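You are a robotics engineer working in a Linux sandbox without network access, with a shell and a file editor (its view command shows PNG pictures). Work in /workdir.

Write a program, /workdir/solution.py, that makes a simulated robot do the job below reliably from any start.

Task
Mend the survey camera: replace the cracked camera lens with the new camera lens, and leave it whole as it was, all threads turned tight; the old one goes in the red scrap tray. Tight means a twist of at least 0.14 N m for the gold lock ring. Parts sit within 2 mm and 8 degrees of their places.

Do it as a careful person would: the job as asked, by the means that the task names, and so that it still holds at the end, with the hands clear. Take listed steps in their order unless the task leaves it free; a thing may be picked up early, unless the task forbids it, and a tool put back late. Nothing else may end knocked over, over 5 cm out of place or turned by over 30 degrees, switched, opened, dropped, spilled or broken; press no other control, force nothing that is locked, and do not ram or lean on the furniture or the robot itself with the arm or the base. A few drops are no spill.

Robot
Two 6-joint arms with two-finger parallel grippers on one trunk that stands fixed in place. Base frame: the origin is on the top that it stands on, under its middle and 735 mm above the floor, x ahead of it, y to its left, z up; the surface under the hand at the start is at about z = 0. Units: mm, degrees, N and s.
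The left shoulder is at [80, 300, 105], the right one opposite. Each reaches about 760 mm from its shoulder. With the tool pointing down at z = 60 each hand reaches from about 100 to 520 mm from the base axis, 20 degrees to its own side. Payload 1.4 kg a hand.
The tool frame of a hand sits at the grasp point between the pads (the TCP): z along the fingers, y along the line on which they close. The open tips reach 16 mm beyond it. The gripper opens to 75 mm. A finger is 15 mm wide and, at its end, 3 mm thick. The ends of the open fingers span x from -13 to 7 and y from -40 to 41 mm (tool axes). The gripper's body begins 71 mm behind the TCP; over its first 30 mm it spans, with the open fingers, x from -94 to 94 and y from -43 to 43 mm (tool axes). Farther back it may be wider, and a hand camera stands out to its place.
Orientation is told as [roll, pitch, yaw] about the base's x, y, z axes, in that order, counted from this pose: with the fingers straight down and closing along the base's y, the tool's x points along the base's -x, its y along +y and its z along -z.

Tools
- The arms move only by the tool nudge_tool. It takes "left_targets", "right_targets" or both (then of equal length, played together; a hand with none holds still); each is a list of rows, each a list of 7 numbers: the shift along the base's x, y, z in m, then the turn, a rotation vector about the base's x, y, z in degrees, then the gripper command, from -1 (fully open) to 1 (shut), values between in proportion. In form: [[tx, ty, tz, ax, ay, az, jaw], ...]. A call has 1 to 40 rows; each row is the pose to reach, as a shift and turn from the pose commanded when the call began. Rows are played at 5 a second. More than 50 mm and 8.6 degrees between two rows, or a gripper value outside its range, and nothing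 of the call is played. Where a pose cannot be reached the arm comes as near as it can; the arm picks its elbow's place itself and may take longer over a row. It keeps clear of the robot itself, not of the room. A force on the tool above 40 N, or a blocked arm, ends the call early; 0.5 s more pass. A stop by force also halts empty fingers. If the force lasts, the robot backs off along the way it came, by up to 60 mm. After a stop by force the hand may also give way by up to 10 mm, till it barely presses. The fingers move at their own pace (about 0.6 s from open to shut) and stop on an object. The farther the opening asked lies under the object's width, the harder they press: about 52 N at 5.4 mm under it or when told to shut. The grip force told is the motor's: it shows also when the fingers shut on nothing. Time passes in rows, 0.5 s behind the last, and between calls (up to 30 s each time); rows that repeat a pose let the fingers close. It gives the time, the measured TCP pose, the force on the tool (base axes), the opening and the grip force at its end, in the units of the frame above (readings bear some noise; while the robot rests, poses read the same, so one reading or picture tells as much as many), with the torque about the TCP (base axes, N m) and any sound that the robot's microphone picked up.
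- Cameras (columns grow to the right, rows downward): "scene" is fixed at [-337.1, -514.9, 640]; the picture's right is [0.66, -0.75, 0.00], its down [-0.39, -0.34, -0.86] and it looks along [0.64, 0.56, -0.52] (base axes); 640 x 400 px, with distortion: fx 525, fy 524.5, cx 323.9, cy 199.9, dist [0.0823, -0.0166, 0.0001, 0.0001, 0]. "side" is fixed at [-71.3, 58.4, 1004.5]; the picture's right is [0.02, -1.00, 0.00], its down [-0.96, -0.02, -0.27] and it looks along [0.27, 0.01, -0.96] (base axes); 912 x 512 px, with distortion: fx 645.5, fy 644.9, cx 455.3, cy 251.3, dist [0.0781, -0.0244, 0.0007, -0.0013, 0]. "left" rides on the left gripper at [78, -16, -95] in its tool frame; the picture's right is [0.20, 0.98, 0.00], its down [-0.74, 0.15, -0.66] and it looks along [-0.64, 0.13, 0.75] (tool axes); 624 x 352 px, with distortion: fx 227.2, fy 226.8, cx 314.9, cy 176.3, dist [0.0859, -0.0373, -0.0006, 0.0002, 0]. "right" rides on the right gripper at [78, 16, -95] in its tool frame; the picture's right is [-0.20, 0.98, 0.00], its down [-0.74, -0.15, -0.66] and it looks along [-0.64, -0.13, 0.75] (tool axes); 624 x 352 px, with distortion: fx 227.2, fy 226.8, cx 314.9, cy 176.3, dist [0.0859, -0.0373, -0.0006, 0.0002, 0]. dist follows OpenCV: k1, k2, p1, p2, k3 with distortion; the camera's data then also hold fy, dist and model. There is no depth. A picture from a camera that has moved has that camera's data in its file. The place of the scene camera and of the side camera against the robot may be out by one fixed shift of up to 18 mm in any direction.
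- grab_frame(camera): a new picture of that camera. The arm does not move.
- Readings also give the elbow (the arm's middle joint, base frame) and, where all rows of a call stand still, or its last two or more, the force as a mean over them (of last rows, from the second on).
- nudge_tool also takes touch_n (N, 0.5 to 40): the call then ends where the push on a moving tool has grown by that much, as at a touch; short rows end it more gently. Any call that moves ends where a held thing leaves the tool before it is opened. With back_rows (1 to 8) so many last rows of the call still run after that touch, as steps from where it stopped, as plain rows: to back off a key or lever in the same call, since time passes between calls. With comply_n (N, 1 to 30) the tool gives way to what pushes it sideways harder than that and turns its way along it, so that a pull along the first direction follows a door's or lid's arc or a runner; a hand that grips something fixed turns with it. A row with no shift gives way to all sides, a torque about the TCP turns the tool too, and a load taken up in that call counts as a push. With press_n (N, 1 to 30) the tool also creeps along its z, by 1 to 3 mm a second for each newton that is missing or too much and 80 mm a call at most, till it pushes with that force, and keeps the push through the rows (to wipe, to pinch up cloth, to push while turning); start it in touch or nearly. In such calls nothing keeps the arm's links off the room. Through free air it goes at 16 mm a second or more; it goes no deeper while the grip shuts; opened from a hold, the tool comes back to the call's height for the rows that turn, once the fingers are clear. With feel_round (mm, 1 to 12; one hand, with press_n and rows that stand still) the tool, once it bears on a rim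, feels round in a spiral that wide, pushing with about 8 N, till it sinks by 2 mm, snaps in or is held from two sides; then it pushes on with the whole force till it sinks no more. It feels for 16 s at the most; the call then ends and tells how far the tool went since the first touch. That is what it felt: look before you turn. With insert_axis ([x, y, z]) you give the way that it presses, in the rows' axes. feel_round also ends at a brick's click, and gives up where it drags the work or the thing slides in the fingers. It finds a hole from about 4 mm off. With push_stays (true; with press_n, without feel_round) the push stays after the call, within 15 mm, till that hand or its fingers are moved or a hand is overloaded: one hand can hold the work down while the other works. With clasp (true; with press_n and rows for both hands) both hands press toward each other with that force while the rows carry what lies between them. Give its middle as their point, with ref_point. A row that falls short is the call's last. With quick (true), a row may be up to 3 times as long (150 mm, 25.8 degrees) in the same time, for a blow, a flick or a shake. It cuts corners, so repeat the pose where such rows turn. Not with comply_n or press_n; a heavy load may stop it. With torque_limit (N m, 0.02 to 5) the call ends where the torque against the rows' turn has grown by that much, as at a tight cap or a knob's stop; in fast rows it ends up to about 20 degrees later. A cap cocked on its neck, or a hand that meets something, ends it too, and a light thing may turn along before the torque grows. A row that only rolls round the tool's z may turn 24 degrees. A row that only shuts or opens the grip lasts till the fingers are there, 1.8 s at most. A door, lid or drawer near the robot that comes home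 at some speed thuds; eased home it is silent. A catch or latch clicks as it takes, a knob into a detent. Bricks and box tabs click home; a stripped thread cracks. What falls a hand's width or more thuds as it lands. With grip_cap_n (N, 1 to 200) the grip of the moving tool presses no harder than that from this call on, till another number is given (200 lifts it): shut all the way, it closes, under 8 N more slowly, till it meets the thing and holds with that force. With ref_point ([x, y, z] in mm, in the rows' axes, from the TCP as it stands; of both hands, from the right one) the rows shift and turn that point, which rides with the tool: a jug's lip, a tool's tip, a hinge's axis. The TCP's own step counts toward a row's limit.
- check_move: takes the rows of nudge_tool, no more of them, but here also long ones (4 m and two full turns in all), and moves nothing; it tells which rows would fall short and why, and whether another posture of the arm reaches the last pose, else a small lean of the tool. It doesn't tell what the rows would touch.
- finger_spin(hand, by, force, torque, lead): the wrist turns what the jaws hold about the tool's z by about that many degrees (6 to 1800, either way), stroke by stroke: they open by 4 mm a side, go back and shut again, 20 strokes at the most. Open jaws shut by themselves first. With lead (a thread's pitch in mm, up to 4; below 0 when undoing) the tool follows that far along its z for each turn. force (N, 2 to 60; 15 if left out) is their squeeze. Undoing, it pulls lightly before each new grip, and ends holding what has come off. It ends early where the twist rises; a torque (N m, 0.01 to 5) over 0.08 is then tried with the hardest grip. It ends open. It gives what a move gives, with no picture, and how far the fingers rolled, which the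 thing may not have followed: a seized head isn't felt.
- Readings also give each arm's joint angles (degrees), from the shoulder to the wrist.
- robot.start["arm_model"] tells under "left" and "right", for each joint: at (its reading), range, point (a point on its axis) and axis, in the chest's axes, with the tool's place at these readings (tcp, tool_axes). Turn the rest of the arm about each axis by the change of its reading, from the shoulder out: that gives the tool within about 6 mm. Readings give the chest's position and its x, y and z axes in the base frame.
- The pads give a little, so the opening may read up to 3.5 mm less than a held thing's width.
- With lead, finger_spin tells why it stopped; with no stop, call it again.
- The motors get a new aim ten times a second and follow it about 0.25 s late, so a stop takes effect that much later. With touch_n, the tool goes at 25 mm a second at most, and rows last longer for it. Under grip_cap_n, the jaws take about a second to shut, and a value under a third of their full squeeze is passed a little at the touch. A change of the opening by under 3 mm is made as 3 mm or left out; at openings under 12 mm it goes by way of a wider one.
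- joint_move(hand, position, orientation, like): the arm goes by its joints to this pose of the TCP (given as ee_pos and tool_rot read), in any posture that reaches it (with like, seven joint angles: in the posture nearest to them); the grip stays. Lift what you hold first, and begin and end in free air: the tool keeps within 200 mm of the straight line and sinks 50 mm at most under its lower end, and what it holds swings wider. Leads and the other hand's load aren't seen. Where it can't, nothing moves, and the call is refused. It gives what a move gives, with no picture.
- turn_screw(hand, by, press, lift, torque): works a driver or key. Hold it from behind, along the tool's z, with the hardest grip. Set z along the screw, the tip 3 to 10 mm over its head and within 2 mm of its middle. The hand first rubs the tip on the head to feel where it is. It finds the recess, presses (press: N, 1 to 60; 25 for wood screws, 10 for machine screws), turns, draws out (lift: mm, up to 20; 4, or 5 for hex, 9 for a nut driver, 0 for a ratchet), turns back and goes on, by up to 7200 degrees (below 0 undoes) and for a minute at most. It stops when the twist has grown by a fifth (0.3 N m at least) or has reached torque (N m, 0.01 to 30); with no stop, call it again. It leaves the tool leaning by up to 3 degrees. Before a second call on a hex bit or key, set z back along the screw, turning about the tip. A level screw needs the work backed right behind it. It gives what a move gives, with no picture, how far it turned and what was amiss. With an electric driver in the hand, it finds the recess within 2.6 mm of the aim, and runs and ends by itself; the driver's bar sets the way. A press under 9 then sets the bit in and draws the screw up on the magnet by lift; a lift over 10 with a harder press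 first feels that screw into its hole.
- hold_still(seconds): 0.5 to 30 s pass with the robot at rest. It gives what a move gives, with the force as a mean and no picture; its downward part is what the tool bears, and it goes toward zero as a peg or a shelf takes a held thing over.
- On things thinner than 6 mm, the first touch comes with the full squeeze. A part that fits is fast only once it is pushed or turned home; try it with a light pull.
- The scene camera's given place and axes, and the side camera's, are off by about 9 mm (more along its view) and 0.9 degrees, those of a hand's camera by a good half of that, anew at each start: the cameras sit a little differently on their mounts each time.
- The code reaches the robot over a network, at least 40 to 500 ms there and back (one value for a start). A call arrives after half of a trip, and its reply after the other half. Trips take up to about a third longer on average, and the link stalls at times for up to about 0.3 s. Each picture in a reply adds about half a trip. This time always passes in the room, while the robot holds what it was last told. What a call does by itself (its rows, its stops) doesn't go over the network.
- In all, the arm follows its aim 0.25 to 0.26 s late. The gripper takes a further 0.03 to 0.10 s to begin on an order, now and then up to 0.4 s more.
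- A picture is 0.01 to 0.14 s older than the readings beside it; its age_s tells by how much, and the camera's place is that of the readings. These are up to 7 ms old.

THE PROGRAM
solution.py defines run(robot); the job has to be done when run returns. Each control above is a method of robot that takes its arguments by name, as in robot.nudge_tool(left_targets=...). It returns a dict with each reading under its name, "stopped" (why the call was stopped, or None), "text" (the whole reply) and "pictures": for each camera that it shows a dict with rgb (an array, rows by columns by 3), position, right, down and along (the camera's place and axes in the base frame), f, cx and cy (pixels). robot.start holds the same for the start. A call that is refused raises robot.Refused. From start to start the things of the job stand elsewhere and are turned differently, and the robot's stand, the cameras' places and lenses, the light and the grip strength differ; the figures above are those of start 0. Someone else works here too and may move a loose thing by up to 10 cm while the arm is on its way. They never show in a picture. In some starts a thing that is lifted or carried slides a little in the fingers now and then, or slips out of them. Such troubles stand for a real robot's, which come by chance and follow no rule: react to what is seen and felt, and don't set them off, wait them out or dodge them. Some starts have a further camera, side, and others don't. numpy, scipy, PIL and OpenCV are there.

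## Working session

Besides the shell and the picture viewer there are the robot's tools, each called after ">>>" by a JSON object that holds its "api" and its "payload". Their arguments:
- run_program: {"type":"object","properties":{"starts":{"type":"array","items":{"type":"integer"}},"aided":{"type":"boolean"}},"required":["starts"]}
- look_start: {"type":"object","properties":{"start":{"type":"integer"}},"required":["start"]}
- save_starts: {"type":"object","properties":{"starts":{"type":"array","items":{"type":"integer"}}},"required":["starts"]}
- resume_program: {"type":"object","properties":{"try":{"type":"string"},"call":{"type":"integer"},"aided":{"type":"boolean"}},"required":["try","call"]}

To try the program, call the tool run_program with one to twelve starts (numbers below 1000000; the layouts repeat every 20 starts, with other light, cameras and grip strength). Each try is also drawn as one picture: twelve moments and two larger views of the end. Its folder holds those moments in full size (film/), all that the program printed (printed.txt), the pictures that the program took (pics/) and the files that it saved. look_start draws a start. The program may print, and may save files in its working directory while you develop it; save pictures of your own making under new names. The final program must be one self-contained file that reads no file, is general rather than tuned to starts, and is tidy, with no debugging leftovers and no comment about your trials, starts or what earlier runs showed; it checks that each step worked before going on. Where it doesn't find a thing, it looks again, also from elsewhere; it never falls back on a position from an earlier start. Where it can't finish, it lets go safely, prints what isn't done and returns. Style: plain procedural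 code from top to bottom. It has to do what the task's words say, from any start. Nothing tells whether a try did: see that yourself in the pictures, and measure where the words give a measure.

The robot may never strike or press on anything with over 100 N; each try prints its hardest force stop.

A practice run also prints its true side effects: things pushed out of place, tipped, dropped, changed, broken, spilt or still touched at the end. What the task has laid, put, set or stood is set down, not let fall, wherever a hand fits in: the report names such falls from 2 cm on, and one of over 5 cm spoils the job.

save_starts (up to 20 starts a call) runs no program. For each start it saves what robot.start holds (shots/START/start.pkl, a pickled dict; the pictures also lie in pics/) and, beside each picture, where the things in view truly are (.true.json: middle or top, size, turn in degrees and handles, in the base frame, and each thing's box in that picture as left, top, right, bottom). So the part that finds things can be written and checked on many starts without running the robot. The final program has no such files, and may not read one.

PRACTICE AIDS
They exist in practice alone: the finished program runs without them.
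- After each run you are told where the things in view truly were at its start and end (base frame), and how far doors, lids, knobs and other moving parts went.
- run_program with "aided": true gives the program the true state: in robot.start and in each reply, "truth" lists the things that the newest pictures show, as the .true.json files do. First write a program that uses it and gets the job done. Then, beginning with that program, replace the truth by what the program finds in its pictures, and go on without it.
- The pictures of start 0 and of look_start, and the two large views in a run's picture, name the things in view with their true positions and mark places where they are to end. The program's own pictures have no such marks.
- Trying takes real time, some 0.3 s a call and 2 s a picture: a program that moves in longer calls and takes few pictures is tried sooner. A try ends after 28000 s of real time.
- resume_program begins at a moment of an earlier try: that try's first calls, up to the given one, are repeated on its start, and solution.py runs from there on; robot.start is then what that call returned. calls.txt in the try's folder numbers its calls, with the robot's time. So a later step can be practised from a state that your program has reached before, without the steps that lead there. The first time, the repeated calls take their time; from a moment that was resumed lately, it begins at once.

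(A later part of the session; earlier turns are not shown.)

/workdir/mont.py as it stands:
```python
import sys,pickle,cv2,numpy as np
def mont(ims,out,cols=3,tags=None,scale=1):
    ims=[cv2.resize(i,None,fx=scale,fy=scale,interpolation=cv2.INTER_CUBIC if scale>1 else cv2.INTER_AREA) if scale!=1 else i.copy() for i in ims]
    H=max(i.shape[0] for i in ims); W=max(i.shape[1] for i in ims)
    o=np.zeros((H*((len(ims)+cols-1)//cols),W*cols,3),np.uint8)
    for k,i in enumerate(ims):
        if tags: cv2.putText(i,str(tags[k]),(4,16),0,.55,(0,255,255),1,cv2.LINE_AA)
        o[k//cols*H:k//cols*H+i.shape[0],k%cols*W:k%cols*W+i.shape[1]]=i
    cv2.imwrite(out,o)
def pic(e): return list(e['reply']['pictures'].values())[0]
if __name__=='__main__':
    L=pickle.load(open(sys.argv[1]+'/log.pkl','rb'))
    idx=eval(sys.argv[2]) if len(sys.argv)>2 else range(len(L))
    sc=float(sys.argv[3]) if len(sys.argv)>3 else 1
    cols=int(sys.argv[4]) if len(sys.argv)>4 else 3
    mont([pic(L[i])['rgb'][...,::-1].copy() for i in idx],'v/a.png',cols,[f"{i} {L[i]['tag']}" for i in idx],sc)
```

```bash
cd /workdir && ls && cat mk.sh && wc -l src/*.py && cat src/10_base.py src/20_cam.py
```

```text
edg.py
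exlib.py
fingba.py
fixba.py
geo.py
grid.py
kin.py
mk.sh
mont.py
ms003.pkl
ov.py
par.py
pics
runs
shots
solution.py
src
start0
t1.py
t2.py
t3.py
t4.py
t5.py
t6.py
v
#!/bin/bash
cd /workdir; cat src/[0-9]*.py src/dev.py src/${1:-exp}.py > solution.py; python3 -c "import ast;ast.parse(open('solution.py').read())"
  105 src/10_base.py
  157 src/20_cam.py
  144 src/30_fit.py
   88 src/40_move.py
   49 src/dev.py
   12 src/exp.py
  555 total
import cv2
import numpy as np
from numpy.linalg import inv, norm
from scipy.optimize import least_squares, minimize
from scipy.spatial.transform import Rotation

HANDS = ("left", "right")
DOWN = np.diag([-1.0, 1.0, -1.0, 1.0])
FULL_GAP = 75.0
GRID = 50.0

LENS_TOP, LENS_RADIUS, GLASS_Z, GLASS_RADIUS = 38.65, 14.5, 37.5, 12.03
FLANGE_Z, FLANGE_RADIUS = 18.6, 19.6
RING_TOP, RING_RADIUS, BORE_RADIUS = 14.0, 24.6, 15.4
LENS_SEAT, RING_SEAT = 63.3, 72.45

state = {}


class Failed(Exception):
    """A step did not work and could not be put right."""


# ---------------------------------------------------------------- geometry

def frame(place=(0, 0, 0), turn=(0, 0, 0)):
    """4 x 4 pose from a place (mm) and a rotation vector (degrees)."""
    pose = np.eye(4)
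    pose[:3, :3] = cv2.Rodrigues(np.radians(np.array(turn, float)))[0]
    pose[:3, 3] = place
    return pose


def turn_of(pose):
    return Rotation.from_matrix(pose[:3, :3]).as_rotvec(degrees=True)


def yaw_of(pose):
    return np.degrees(np.arctan2(-pose[0, 1], pose[1, 1]))


def tilt_of(pose):
    return np.degrees(np.arccos(np.clip(pose[2, 2], -1, 1)))


def wrap(angle):
    return (angle + 180) % 360 - 180


def upright(place, yaw=0.0):
    return frame(place, (0, 0, yaw))


def shifted(pose, shift):
    return frame(shift) @ pose


def raised(pose, height):
    return shifted(pose, (0, 0, height))


def turned(pose, turn, about):
    """The pose, turned in the room's axes about a point."""
    return frame(about, turn) @ frame(-np.asarray(about)) @ pose


def apply(pose, points):
    return np.asarray(points, float) @ pose[:3, :3].T + pose[:3, 3]


def lattice(*axes):
    return np.stack(np.meshgrid(*axes, indexing="ij"), -1).reshape(-1, len(axes)).astype(float)


def span(half, step):
    return np.arange(-half, half + 1e-6, step)


def circle(radius, z, count=48):
    """Points and tangents of a level circle, counter-clockwise."""
    angle = np.arange(count) * 2 * np.pi / count
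    cos, sin = np.cos(angle), np.sin(angle)
    return np.c_[radius * cos, radius * sin, np.full(count, z)], np.c_[-sin, cos, 0 * cos]


def line(start, end, count, inset=0.1):
    """Points and tangents of a straight edge, without its very ends."""
    start, end = np.array(start, float), np.array(end, float)
    along = np.linspace(inset, 1 - inset, count)[:, None]
    return start + along * (end - start), np.tile((end - start) / norm(end - start), (count, 1))


def joined(edges):
    return np.vstack([e[0] for e in edges]), np.vstack([e[1] for e in edges])


def rectangle(half_x, half_y, z, step, inset=0.1, y=0.0):
    corners = [np.array([sx * half_x, y + sy * half_y, z]) for sx, sy in ((1, -1), (1, 1), (-1, 1), (-1, -1))]
    sides = zip(corners, corners[1:] + corners[:1])
    return joined([line(a, b, max(2, int(norm(b - a) / step)), inset) for a, b in sides])


def drum(radius, low, high):
    return np.vstack([circle(radius, low, 24)[0], circle(radius, high, 24)[0]])


# ---------------------------------------------------------------- pictures

MIXES = {"light": (0.34, 0.33, 0.33), "grey": (1, -0.6, -0.4), "gold": (0.7, 0.3, -1),
         "blue": (-0.5, -0.5, 1), "red": (1, -0.8, -0.2)}


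def given_pose(picture):
    pose = frame(picture["position"])
    axes = np.c_[picture["right"], picture["down"], picture["along"]]
    pose[:3, :3] = Rotation.from_matrix(axes).as_matrix()
    return pose


def make_shot(picture, pose):
    """A picture together with its camera's pose and a mask of what the hand hides."""
    rgb = np.asarray(picture["rgb"], np.float32)
    return {"rgb": rgb, "pose": pose, "hidden": np.zeros(rgb.shape[:2], np.uint8),
            "focal": np.array([picture["f"], picture.get("fy", picture["f"])]),
            "centre": np.array([picture["cx"], picture["cy"]]),
            "dist": np.array(picture.get("dist", np.zeros(5)), float)}


def channel(shot, name):
    """One mix of the colours; a leading minus gives its negative."""
    if name not in shot:
        mix = np.float32(MIXES[name.lstrip("-")]) * (-1 if name[0] == "-" else 1)
        shot[name] = cv2.GaussianBlur(shot["rgb"] @ mix, (0, 0), 0.6)
    return shot[name]


def project(shot, points):
    seen = (points - shot["pose"][:3, 3]) @ shot["pose"][:3, :3]
    depth = np.maximum(seen[..., 2], 1.0)
    x, y = seen[..., 0] / depth, seen[..., 1] / depth
    k1, k2, p1, p2, k3 = shot["dist"]
    r2 = np.minimum(x * x + y * y, 2.6)
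    gain = 1 + r2 * (k1 + r2 * (k2 + r2 * k3))
    bent = np.stack([x * gain + 2 * p1 * x * y + p2 * (r2 + 2 * x * x),
                     y * gain + 2 * p2 * x * y + p1 * (r2 + 2 * y * y)], -1)
    return np.clip(bent * shot["focal"] + shot["centre"], -9999, 9999)


def rays(shot, pixels):
    """Viewing directions of pixels, in the camera's axes."""
    flat = ((pixels - shot["centre"]) / shot["focal"]).reshape(-1, 1, 2)
    flat = cv2.undistortPointsIter(flat, np.eye(3), shot["dist"], None, None, (cv2.TERM_CRITERIA_COUNT, 20, 0))
    return np.c_[flat.reshape(-1, 2), np.ones(len(flat))]


def on_level(pose, directions, z=0.0):
    """Where rays from a camera at this pose meet a level plane."""
    ways = directions @ pose[:3, :3].T
    return pose[:2, 3] + ways[:, :2] * ((z - pose[2, 3]) / np.minimum(ways[:, 2], -1e-3))[:, None]


def sample(image, pixels, outside=0.0):
    """The image's values at pixels, given as an array of any shape."""
    flat = pixels.reshape(-1, 2).astype(np.float32)
    table = np.resize(flat, (len(flat) // 1024 + 1, 1024, 2))
    values = cv2.remap(image, table, None, cv2.INTER_LINEAR, borderMode=cv2.BORDER_CONSTANT, borderValue=outside)
    return values.reshape(-1)[:len(flat)].reshape(pixels.shape[:-1])


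def covered(shot, solids, grow=2):
    """Mask of what the hand and these convex solids (point sets) hide."""
    mask = shot["hidden"].copy()
    for solid in solids:
        hull = cv2.convexHull(np.round(project(shot, solid)).astype(np.int32))
        cv2.fillConvexPoly(mask, hull, 1)
        cv2.polylines(mask, [hull], True, 1, 2 * grow)
    return mask


# ---------------------------------------------------------------- the mat's grid

def mat_pixels(shot):
    red, green, blue = cv2.split(cv2.GaussianBlur(shot["rgb"], (0, 0), 1.0))
    return (green - red > 0.17 * green) & (blue - red > 0.08 * green) & (blue < 1.35 * green) & (green > 45)


def grid_marks(shot):
    """Pixels on thin bright lines of the mat, with their normals and strengths."""
    smooth = cv2.GaussianBlur(np.log(shot["rgb"] @ np.float32([0.5, 0.35, 0.15]) + 10), (0, 0), 1.1)
    gx, gy, xx, yy, xy = (cv2.Sobel(smooth, -1, a, b) / scale
                          for a, b, scale in ((1, 0, 8), (0, 1, 8), (2, 0, 4), (0, 2, 4), (1, 1, 4)))
    root = np.sqrt((xx - yy) ** 2 / 4 + xy ** 2)
    across, along = (xx + yy) / 2 - root, (xx + yy) / 2 + root
    angle = 0.5 * np.arctan2(2 * xy, xx - yy) + np.pi / 2
    crest = -(gx * np.cos(angle) + gy * np.sin(angle)) / np.minimum(across, -1e-9)
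    strength = -across - np.abs(along)
    mat = (mat_pixels(shot) & (shot["hidden"] == 0)).astype(np.uint8)
    mat = cv2.erode(mat, np.ones((7, 7), np.uint8), borderValue=0)
    rows, cols = np.nonzero((mat > 0) & (np.abs(crest) < 0.6) & (strength > 0))
    best = np.argsort(-strength[rows, cols])[:int(np.clip(mat.sum() // 22, 1, 5000))]
    rows, cols = rows[best], cols[best]
    normals = np.c_[np.cos(angle[rows, cols]), np.sin(angle[rows, cols])]
    return np.c_[cols, rows] + normals * crest[rows, cols, None], normals, strength[rows, cols]


def pose_from_grid(shot):
    """The camera's true pose, read off the mat's grid near the expected one; None if the grid does not tell."""
    guess = shot["pose"]
    pixels, normals, strength = grid_marks(shot)
    if len(pixels) < 300:
        return None
    marks, aside = rays(shot, pixels), rays(shot, pixels + normals)
    spots = on_level(guess, marks)
    way = on_level(guess, rays(shot, pixels + normals[:, ::-1] * [-1, 1])) - spots
    angle = np.arctan2(way[:, 1], way[:, 0])
    keep = (np.abs(np.sin(2 * angle)) < 0.6) & (norm(spots - guess[:2, 3], axis=1) < 2.2 * guess[2, 3] + 40)
    axis = (np.abs(np.cos(angle)) > 0.707).astype(int)[keep]
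    if min(np.sum(axis == 0), np.sum(axis == 1)) < 80:
        return None
    marks, aside, index = marks[keep], aside[keep], np.arange(len(axis))
    weight = np.minimum(strength[keep], np.percentile(strength[keep], 85)) ** 1.5
    weight /= weight.sum()

    def varied(pose, shift, turn):
        return shifted(turned(pose, turn, pose[:3, 3]), shift)

    def phases(x):
        waves = weight * np.exp(2j * np.pi / GRID * on_level(varied(guess, (0, 0, x[3]), x[:3]), marks)[index, axis])
        return np.array([waves[axis == 0].sum(), waves[axis == 1].sum()])

    def disorder(x):
        return -np.abs(phases(x)).sum() + (x[3] / 150) ** 2

    best = None
    for first in [(0, 0, 0, 0)] + [(a, b, c, 0) for a in (-3, 3) for b in (-3, 3) for c in (-3, 3)]:
        simplex = first + np.vstack([np.zeros(4), np.diag([1.2, 1.2, 1.2, 5])])
        found = minimize(disorder, first, method="Nelder-Mead",
                         options={"initial_simplex": simplex, "xatol": 0.05, "fatol": 1e-3})
        if best is None or found.fun < best.fun:
            best = found
        if best.fun < -0.8:
            break
    phase = np.angle(phases(best.x)) * GRID / (2 * np.pi)
    origin = state.get("grid origin", phase)
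    pose = varied(guess, (*((origin - phase + GRID / 2) % GRID - GRID / 2), best.x[3]), best.x[:3])
    for scale in (1.5, 0.7, 0.4):
        spots = on_level(pose, marks)[index, axis]
        lines = np.round((spots - origin[axis]) / GRID) * GRID + origin[axis]
        pixel = np.abs(on_level(pose, aside)[index, axis] - spots) + 1e-6
        near = np.abs(spots - lines) < 4 * scale * pixel
        if min(np.sum(near & (axis == 0)), np.sum(near & (axis == 1))) < 50:
            return None
        found = least_squares(lambda x: ((on_level(varied(pose, x[:3], x[3:]), marks)[index, axis] - lines) / pixel)[near],
                              np.zeros(6), loss="cauchy", f_scale=scale)
        pose = varied(pose, found.x[:3], found.x[3:])
    spread = np.sqrt(np.diag(inv(found.jac.T @ found.jac + 1e-9 * np.eye(6))))
    shot["grid"] = (weight[near].sum(), near.sum(), spread[:3].max(), spread[3:].max())
    if weight[near].sum() < 0.5 or spread[:3].max() > 1.0 or norm(turn_of(pose @ inv(guess))) > 12:
        return None
    state["grid origin"] = origin
    return pose
```

```bash
cd /workdir && cat src/30_fit.py src/40_move.py
```

```text
# ---------------------------------------------------------------- outlines of the things
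# An outline is a list of (colour mix, points, tangents, solids that may hide them), in the thing's own frame.
# Seen from outside, the mix is higher to the left of each tangent.

def facing(edge, eye, sign):
    """The part of a level, counter-clockwise edge on the eye's side (sign 1) or on the far side (sign -1)."""
    points, tangents = edge
    keep = sign * np.sum((eye - points)[:, :2] * tangents[:, 1::-1] * [1, -1], axis=1) > 0
    return points[keep], tangents[keep]


def flanks(radius, low, high, eye, count):
    """The two straight edges of an upright cylinder's silhouette."""
    bearing = np.arctan2(eye[1], eye[0])
    half = np.arccos(radius / max(np.hypot(eye[0], eye[1]), radius + 1e-3))
    ends = [(radius * np.cos(bearing + s * half), radius * np.sin(bearing + s * half)) for s in (1, -1)]
    return joined([line((*ends[0], low), (*ends[0], high), count), line((*ends[1], high), (*ends[1], low), count)])


def finger_outline(gap):
    edges = []
    for side in (1, -1):
        corners = [(7.3, 20.26, -42), (7.05, 7.52, -10.8), (6.82, 2.87, 16.37), (6.82, 0, 16.37),
                   (-6.33, 0, 15.92), (-50.43, 2.27, -35)]
        corners = [(x, side * (y + gap / 2), z) for x, y, z in corners]
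        for a, b, count, inset in zip(corners, corners[1:], (12, 12, 3, 5, 16), (0.1, 0.12, 0.3, 0.2, 0.06)):
            edges.append(line(a, b, count, inset) if side > 0 else line(b, a, count, inset))
    return [("-light", *joined(edges), [])]


def hand_solids(gap):
    """The fingers and the gripper's body, in the tool's frame."""
    tip = [(7, 0, 16.5), (7, 3, 16.5), (-6.5, 0, 16), (-6.5, 3, 16), (7, 0, -11), (7, 7.7, -11), (-30, 0, -11)]
    root = [(7, 0, -11), (7, 7.7, -11), (-30, 0, -11), (8, 0, -72), (8, 33, -72), (-80, 0, -72), (8, 24, -48)]
    fingers = [(np.array(part) + [0, gap / 2, 0]) * [1, side, 1] for part in (tip, root) for side in (1, -1)]
    return fingers + [lattice((-90, 10), (-60, 60), (-68, -85))]


def lens_outline(eye):
    barrel = drum(LENS_RADIUS, FLANGE_Z, LENS_TOP)
    return [("blue", *facing(circle(GLASS_RADIUS, GLASS_Z, 60), eye, -1), []),
            ("-light", *facing(circle(LENS_RADIUS, LENS_TOP, 60), eye, -1), []),
            ("-light", *flanks(LENS_RADIUS, FLANGE_Z + 2, LENS_TOP, eye, 8), []),
            ("-light", *facing(circle(LENS_RADIUS, FLANGE_Z, 48), eye, 1), []),
            ("grey", *circle(FLANGE_RADIUS, FLANGE_Z, 60), [barrel])]


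def ring_outline(eye, lens_top=None):
    """lens_top: how far above the ring's foot a lens that stands in it ends."""
    barrel = [] if lens_top is None else [drum(LENS_RADIUS, RING_TOP, max(lens_top, RING_TOP))]
    return [("gold", *facing(circle(RING_RADIUS - 0.2, RING_TOP, 80), eye, -1), barrel),
            ("-gold", *facing(circle(BORE_RADIUS, RING_TOP, 60), eye, 1), []),
            ("gold", *facing(circle(RING_RADIUS, 0, 80), eye, 1), []),
            ("gold", *flanks(RING_RADIUS + 0.2, 0, RING_TOP, eye, 5), [])]


def vise_outline(eye):
    body = lattice((-33, 33), (-39, 39), (12, 58))
    tower = drum(RING_RADIUS + 1, 58, LENS_SEAT + LENS_TOP)
    jaws = [lattice((-30, 30), (y - 9, y + 9), (12, 44)) for y in (-49, 49)]
    screw = lattice((-16, 16), (-120, -58), (12, 44))
    return [("grey", *facing(rectangle(59.67, 99.67, 11.75, 5), eye, -1), [body, tower, screw] + jaws),
            ("grey", *facing(rectangle(59.9, 99.9, 0.3, 5), eye, 1), [screw]),
            ("light", *rectangle(29.3, 8.28, 44.2, 4, 0.15, 48.93), [body, tower]),
            ("light", *rectangle(29.3, 8.28, 44.2, 4, 0.15, -48.93), [body, tower])]


# ---------------------------------------------------------------- fitting outlines to a picture

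def visible_edges(shot, pose, outline, solids=()):
    """Per colour mix: the unhidden points of an outline at this pose, their pixels and outward normals."""
    parts = []
    height, width = shot["hidden"].shape
    for mix, points, tangents, own in outline(apply(inv(pose), shot["pose"][:3, 3])):
        if len(points) == 0:
            continue
        pixels = project(shot, apply(pose, points))
        way = project(shot, apply(pose, points + 0.1 * tangents)) - pixels
        normals = way[:, ::-1] * [-1, 1] / (norm(way, axis=1, keepdims=True) + 1e-9)
        mask = covered(shot, [apply(pose, solid) for solid in own] + list(solids))
        keep = (sample(mask, pixels, 1) == 0) & np.all((pixels > 4) & (pixels < [width - 5, height - 5]), axis=1)
        if keep.any():
            parts.append((mix, points[keep], pixels[keep], normals[keep]))
    return parts


def nearest_edges(image, pixels, normals, reach):
    """Along each normal, how far off the best falling edge lies, and its strength."""
    steps = span(reach + 1, 0.5)
    across = steps[None, :, None] * normals[:, None]
    profile = sum(sample(image, (pixels + k * normals[:, ::-1] * [-1, 1])[:, None] + across, np.nan) for k in (-1, 0, 1))
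    fall = np.nan_to_num(profile[:, :-2] - profile[:, 2:]) / 3
    peak = (fall[:, 1:-1] >= fall[:, 2:]) & (fall[:, 1:-1] >= fall[:, :-2])
    score = np.where(peak, fall[:, 1:-1], 0) * np.exp(-0.5 * (steps[2:-2] / reach) ** 2)
    best, index = score.argmax(axis=1) + 1, np.arange(len(pixels))
    before, top, after = (fall[index, best + k] for k in (-1, 0, 1))
    fine = 0.25 * np.clip((before - after) / np.minimum(before - 2 * top + after, -1e-6), -1, 1)
    return steps[best + 1] + fine, np.where(score.max(axis=1) > 0, top, 0)


def best_shift(shot, pose, outline, shifts, solids=()):
    """The pose, moved by that one of the shifts under which its outline lies best on edges."""
    score = np.zeros(len(shifts))
    for mix, points, _, normals in visible_edges(shot, pose, outline, solids):
        image = cv2.GaussianBlur(channel(shot, mix), (0, 0), 1.0)
        pixels = project(shot, apply(pose, points)[None] + shifts[:, None])
        score += np.clip(sample(image, pixels - 1.5 * normals) - sample(image, pixels + 1.5 * normals), -20, 20).sum(axis=1)
    return shifted(pose, shifts[score.argmax()])


def fit(shot, guess, outline, leeway, solids=(), pivot=(0, 0, 0), reaches=(4, 2.5, 1.5)):
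    """Fit an outline to the picture's edges; gives the pose and the share of the outline that lies on edges.

    leeway: how far the guess may be out, along and about the thing's own axes at the pivot (0 holds it).
    """
    leeway, pivot = np.array(leeway, float), np.array(pivot, float)
    free = leeway > 0
    x, share = np.zeros(free.sum()), 0.0

    def placed(x):
        change = np.zeros(6)
        change[free] = x
        return guess @ frame(pivot + change[:3], change[3:]) @ frame(-pivot)

    for reach in reaches:
        parts = visible_edges(shot, placed(x), outline, solids)
        if sum(len(part[1]) for part in parts) < 15:
            return placed(x), 0.0
        points, pixels, normals = (np.vstack([part[k] for part in parts]) for k in (1, 2, 3))
        offset, strength = np.hstack([nearest_edges(channel(shot, part[0]), part[2], part[3], reach) for part in parts])
        hits, weight = pixels + normals * offset[:, None], np.clip((strength - 2) / 5, 0, 1)

        def misses(x):
            return np.sum((project(shot, apply(placed(x), points)) - hits) * normals, axis=1)

        def cost(x):
            miss = misses(x) / (0.25 * reach)
            return np.r_[weight * np.sign(miss) * np.sqrt(np.log1p(miss ** 2)), x / leeway[free]]

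        x = least_squares(cost, x, max_nfev=25).x
        share = np.mean((np.abs(misses(x)) < 0.8) & (weight > 0.3))
    return placed(x), share


# ---------------------------------------------------------------- the hands

def note(reply):
    state["reply"] = reply
    return reply


def read_pose(hand):
    """The tool's pose as the motors tell it."""
    pose = frame(state["reply"][hand + "_ee_pos"])
    pose[:3, :3] = Rotation.from_euler("xyz", state["reply"][hand + "_tool_rot"], degrees=True).as_matrix()
    return pose @ DOWN


def tool_pose(hand):
    """The tool's true pose: the reading, mended by what the last picture showed."""
    read = read_pose(hand)
    return shifted(turned(read, state[hand]["turn error"], read[:3, 3]), state[hand]["shift error"])


def gap_of(hand):
    return state["reply"][hand + "_finger_gap"]


def look(hand):
    """A picture from the hand's camera; the grid in it tells where the hand truly is."""
    arm = state[hand]
    tool = tool_pose(hand)
    shot = make_shot(state["robot"].grab_frame(camera=hand)["pictures"][hand], tool @ arm["mount"])
    if arm["calibrated"]:
        shot["hidden"] = covered(shot, [apply(tool, solid) for solid in hand_solids(gap_of(hand))])
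    pose = pose_from_grid(shot)
    shot["sure"] = pose is not None
    if shot["sure"]:
        shot["pose"] = pose
        tool, read = pose @ inv(arm["mount"]), read_pose(hand)
        arm["shift error"], arm["turn error"] = tool[:3, 3] - read[:3, 3], turn_of(tool @ inv(read))
    return shot


def calibrate(hand):
    """Find how the hand's camera sits on its mount, from the open fingers in its picture."""
    arm = state[hand]
    shot = make_shot(state["robot"].grab_frame(camera=hand)["pictures"][hand], np.eye(4))
    fingers = finger_outline(gap_of(hand))
    tool = best_shift(shot, inv(arm["mount"]), lambda eye: fingers, lattice(span(12, 1), span(12, 1), span(26, 2)))
    tool, share = fit(shot, tool, lambda eye: fingers, (5, 5, 5, 0.4, 0.4, 0.4), pivot=arm["mount"][:3, 3])
    if share > 0.7:
        arm["mount"], arm["calibrated"] = inv(tool), True
    return arm["calibrated"]


def play(hand, poses, **options):
    """Send the tool through these true poses, one row each."""
    now = tool_pose(hand)
    jaw = 1 - 2 * state[hand]["gap"] / FULL_GAP
    error = frame(turn=state[hand]["turn error"])
    rows = [[*map(float, (pose[:3, 3] - now[:3, 3]) / 1000), *map(float, turn_of(inv(error) @ pose @ inv(now) @ error)), jaw] for pose in poses]
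    return note(state["robot"].nudge_tool(**{hand + "_targets": rows}, **options))


def between(start, end, step=20.0, turn_step=7.0):
    """Poses along the straight way, the start left out."""
    shift, turn = end[:3, 3] - start[:3, 3], turn_of(end @ inv(start))
    count = int(np.ceil(max(norm(shift) / step, norm(turn) / turn_step, 1)))
    return [shifted(turned(start, turn * k / count, start[:3, 3]), shift * k / count) for k in range(1, count + 1)]


def go(hand, goal, step=20.0, **options):
    poses = between(tool_pose(hand), goal, step)
    return play(hand, poses + poses[-1:], **options)


def set_gap(hand, gap, **options):
    state[hand]["gap"] = gap
    return play(hand, [tool_pose(hand)] * 3, **options)


def begin(robot):
    state.clear()
    state["robot"] = robot
    note(robot.start)
    for hand in HANDS:
        mount = inv(read_pose(hand)) @ given_pose(robot.start["pictures"][hand])
        state[hand] = {"mount": mount, "calibrated": False, "gap": FULL_GAP,
                       "shift error": np.zeros(3), "turn error": np.zeros(3)}
```

```bash
cd /workdir && cat src/dev.py src/exp.py ov.py kin.py; ls runs; nproc; free -g
```

```text
# ---- dev
import pickle, time, traceback
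np.set_printoptions(suppress=True,precision=2,linewidth=220)
LOG=[]
class Proxy:
    def __init__(s,r): s.r=r; s.start=r.start; s.Refused=r.Refused; s.n=0; s.truth=r.start.get('truth')
    def __getattr__(s,name):
        def f(**k):
            r=getattr(s.r,name)(**k); s.n+=1
            if r.get('truth'): s.truth=r['truth']
            LOG.append(dict(n=s.n,name=name,args=k,reply=r)); return r
        return f
_look=look
SHOTS=[]
def look(hand,tag=''):
    s=_look(hand)
    SHOTS.append(dict(tag=tag or state.get('tag',''),n=state['robot'].n,hand=hand,rgb=s['rgb'].astype(np.uint8),**{k:s[k] for k in('pose','focal','centre','dist','sure')},hidden=np.packbits(s['hidden']),grid=s.get('grid'),mount=state[hand]['mount'],gap=gap_of(hand),read=read_pose(hand),q=state['reply'][hand+'_joint angles'],truth=state['robot'].truth,fits=[]))
    return s
def truth(name):
    for o in state['robot'].truth or []:
        if o['name'].startswith(name): return o
def tstr(name):
    o=truth(name); return '%s %s yaw %s tilt %s'%(name,o['centre'],o['yaw'],o['tilt']) if o else name+' ?'
def show(h,tag=''):
    r=state['reply']; T=tool_pose(h)
    print('#%d'%state['robot'].n,tag,'t',r['clock'],'true',T[:3,3],'rot',Rotation.from_matrix((T@DOWN)[:3,:3]).as_euler('xyz',degrees=True),'F',r[h+'_ft_force'],'T',r[h+'_ft_torque'],'gap',r[h+'_finger_gap'],r[h+'_finger_force'],'stop',r['stopped'],{k:v for k,v in r.items() if 'sound' in k or 'heard' in k} or '')
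def pstr(P): return '%s rot %s'%(P[:3,3],Rotation.from_matrix(P[:3,:3]).as_euler('xyz',degrees=True))
def dump():
    pickle.dump(SHOTS,open('shots.pkl','wb'))
    pickle.dump([{**e,'reply':{k:v for k,v in e['reply'].items() if k!='pictures'}} for e in LOG],open('calls.pkl','wb'))
def devrun(robot,f):
    LOG.clear(); SHOTS.clear()
    try:
        p=Proxy(robot)
        if not all(h in p.start.get('pictures',{}) for h in HANDS):
            p.start={**p.start,**p.hold_still(seconds=.5)}; p.start['pictures']={h:p.grab_frame(camera=h)['pictures'][h] for h in HANDS}
        f(p)
    except Exception: print(traceback.format_exc())
    finally: dump()
def grasp(place,yaw,lean=0,depth=0):
    return upright(place,yaw)@frame(turn=(0,-lean,0))@DOWN@frame((0,0,-depth))
def servo(h,goal,n=3,tol=.7):
    go(h,goal); s=look(h)
    for i in range(n):
        e=inv(goal)@tool_pose(h)
        if norm(e[:3,3])<tol and norm(turn_of(e))<.6: break
        go(h,goal)
    return s
def exp(robot):
    begin(robot)
    for h,s in (('left',1),('right',-1)):
        go(h,grasp((250,280*s,160),0)); print(calibrate(h),pstr(state[h]['mount']))
        for yaw in (45,-5,-60,-115):
            go(h,grasp((250,280*s,160),yaw*s)); sh=look(h); show(h); print(sh.get('grid'),state[h]['shift error'],state[h]['turn error'])
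        if h=='left':
            r=robot.check_move(left_targets=[[0,0,0,0,0,60,-1],[-.12,-.05,-.14,0,0,60,-1],[.3,0,0,0,0,60,-1]]); print({k:v for k,v in r.items()})
            r=robot.check_move(left_targets=[[0,0,0,0,0,60,-1]]); print({k:v for k,v in r.items()})
        go(h,grasp((230,330*s,160),-40*s))
    print(state['grid origin'])
def run(robot): devrun(robot,exp)
import sys,pickle,glob
src=''.join(open(f).read() for f in sorted(glob.glob('/workdir/src/[0-9]*.py')))
exec(src)
from mont import mont
np.set_printoptions(suppress=True,precision=2,linewidth=220)
def pstr(P): return '%s rot %s'%(P[:3,3],Rotation.from_matrix(P[:3,:3]).as_euler('xyz',degrees=True))
def rdir(n): return glob.glob('/workdir/runs/%03d_*'%n)[0] if isinstance(n,int) else n
def shots(n):
    S=pickle.load(open(rdir(n)+'/shots.pkl','rb'))
    for s in S:
        s['u8']=s['rgb']; s['rgb']=s['rgb'].astype(np.float32); s['hidden']=np.unpackbits(s['hidden'])[:s['rgb'].shape[0]*s['rgb'].shape[1]].reshape(s['rgb'].shape[:2])
    return S
def draw(s,items=(),crop=(190,30,430,230),k=3,gamma=.8):
    x0,y0,x1,y1=crop
    im=cv2.resize((255*(s['rgb'][y0:y1,x0:x1,::-1]/255)**gamma).astype(np.uint8),None,fx=k,fy=k,interpolation=cv2.INTER_CUBIC)
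    for it in items:
        for mix,P,px,N in visible_edges(s,*it):
            for u in px: cv2.circle(im,tuple(np.round((u-[x0,y0]+.5)*k-.5).astype(int)),1,(0,0,255) if mix[0]!='-' else (0,255,0),-1)
    return im
import numpy as np
from scipy.spatial.transform import Rotation as Rot
from scipy.optimize import least_squares
DOWN=np.diag([-1.,1.,-1.])
def rv(v): return Rot.from_rotvec(np.radians(v)).as_matrix()
def fk(m,q):
    R=np.eye(3); t=np.zeros(3)
    for a,p,d in zip(m['axis'],m['point'],np.array(q)-m['at']):
        a=np.array(a,float); n=np.linalg.norm(a)
        if n<.5: continue
        Ri=rv(a/n*d); p=np.array(p)
        t=t+R@(p-Ri@p); R=R@Ri
    return R@np.array(m['tcp'])+t+[0,0,105], R@np.array(m['tool_axes']).T
def ik(m,p,R,q0=None):
    idx=[0,1,3,4,5,6]
    q=np.array(m['at'] if q0 is None else q0,float)
    def f(x):
        q[idx]=x; a,B=fk(m,q)
        return np.r_[a-p,Rot.from_matrix(B@R.T).as_rotvec()*300]
    r=least_squares(f,q[idx].copy(),method='lm'); q[idx]=r.x
    return q,np.linalg.norm(r.fun)
if __name__=='__main__':
    import pickle
    d=pickle.load(open('shots/0/start.pkl','rb')); m=d['arm_model']['left']
    print(fk(m,m['at']))
    for xy in [(230,100),(230,0),(280,-50),(330,-50),(380,0),(380,100),(544,215)]:
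        az=np.degrees(np.arctan2(xy[1]-300,xy[0]-60))
        print(xy,'az',round(az),'r',round(np.hypot(xy[0]-60,xy[1]-300)))
        for z in (88,125):
            out=[]
            for rel in (-110,-90,-60,-30,0,30,60,90,110):
                q,e=ik(m,np.array([*xy,z]),rv([0,0,az+rel])@DOWN)
                out.append(f'{q[4]:.0f}' if e<1 else 'x')
            print('   z',z,out)
003_start0
004_start10
005_start0
006_start0
007_start0
008_start0
009_start0
010_start0
011_start0
012_start0
013_start0
014_start1
014_start11
014_start12
014_start13
014_start2
014_start3
014_start4
014_start5
014_start6
014_start7
014_start8
014_start9
2
               total        used        free      shared  buff/cache   available
Mem:               3           0           3           0           0           3
Swap:              0           0           0
```

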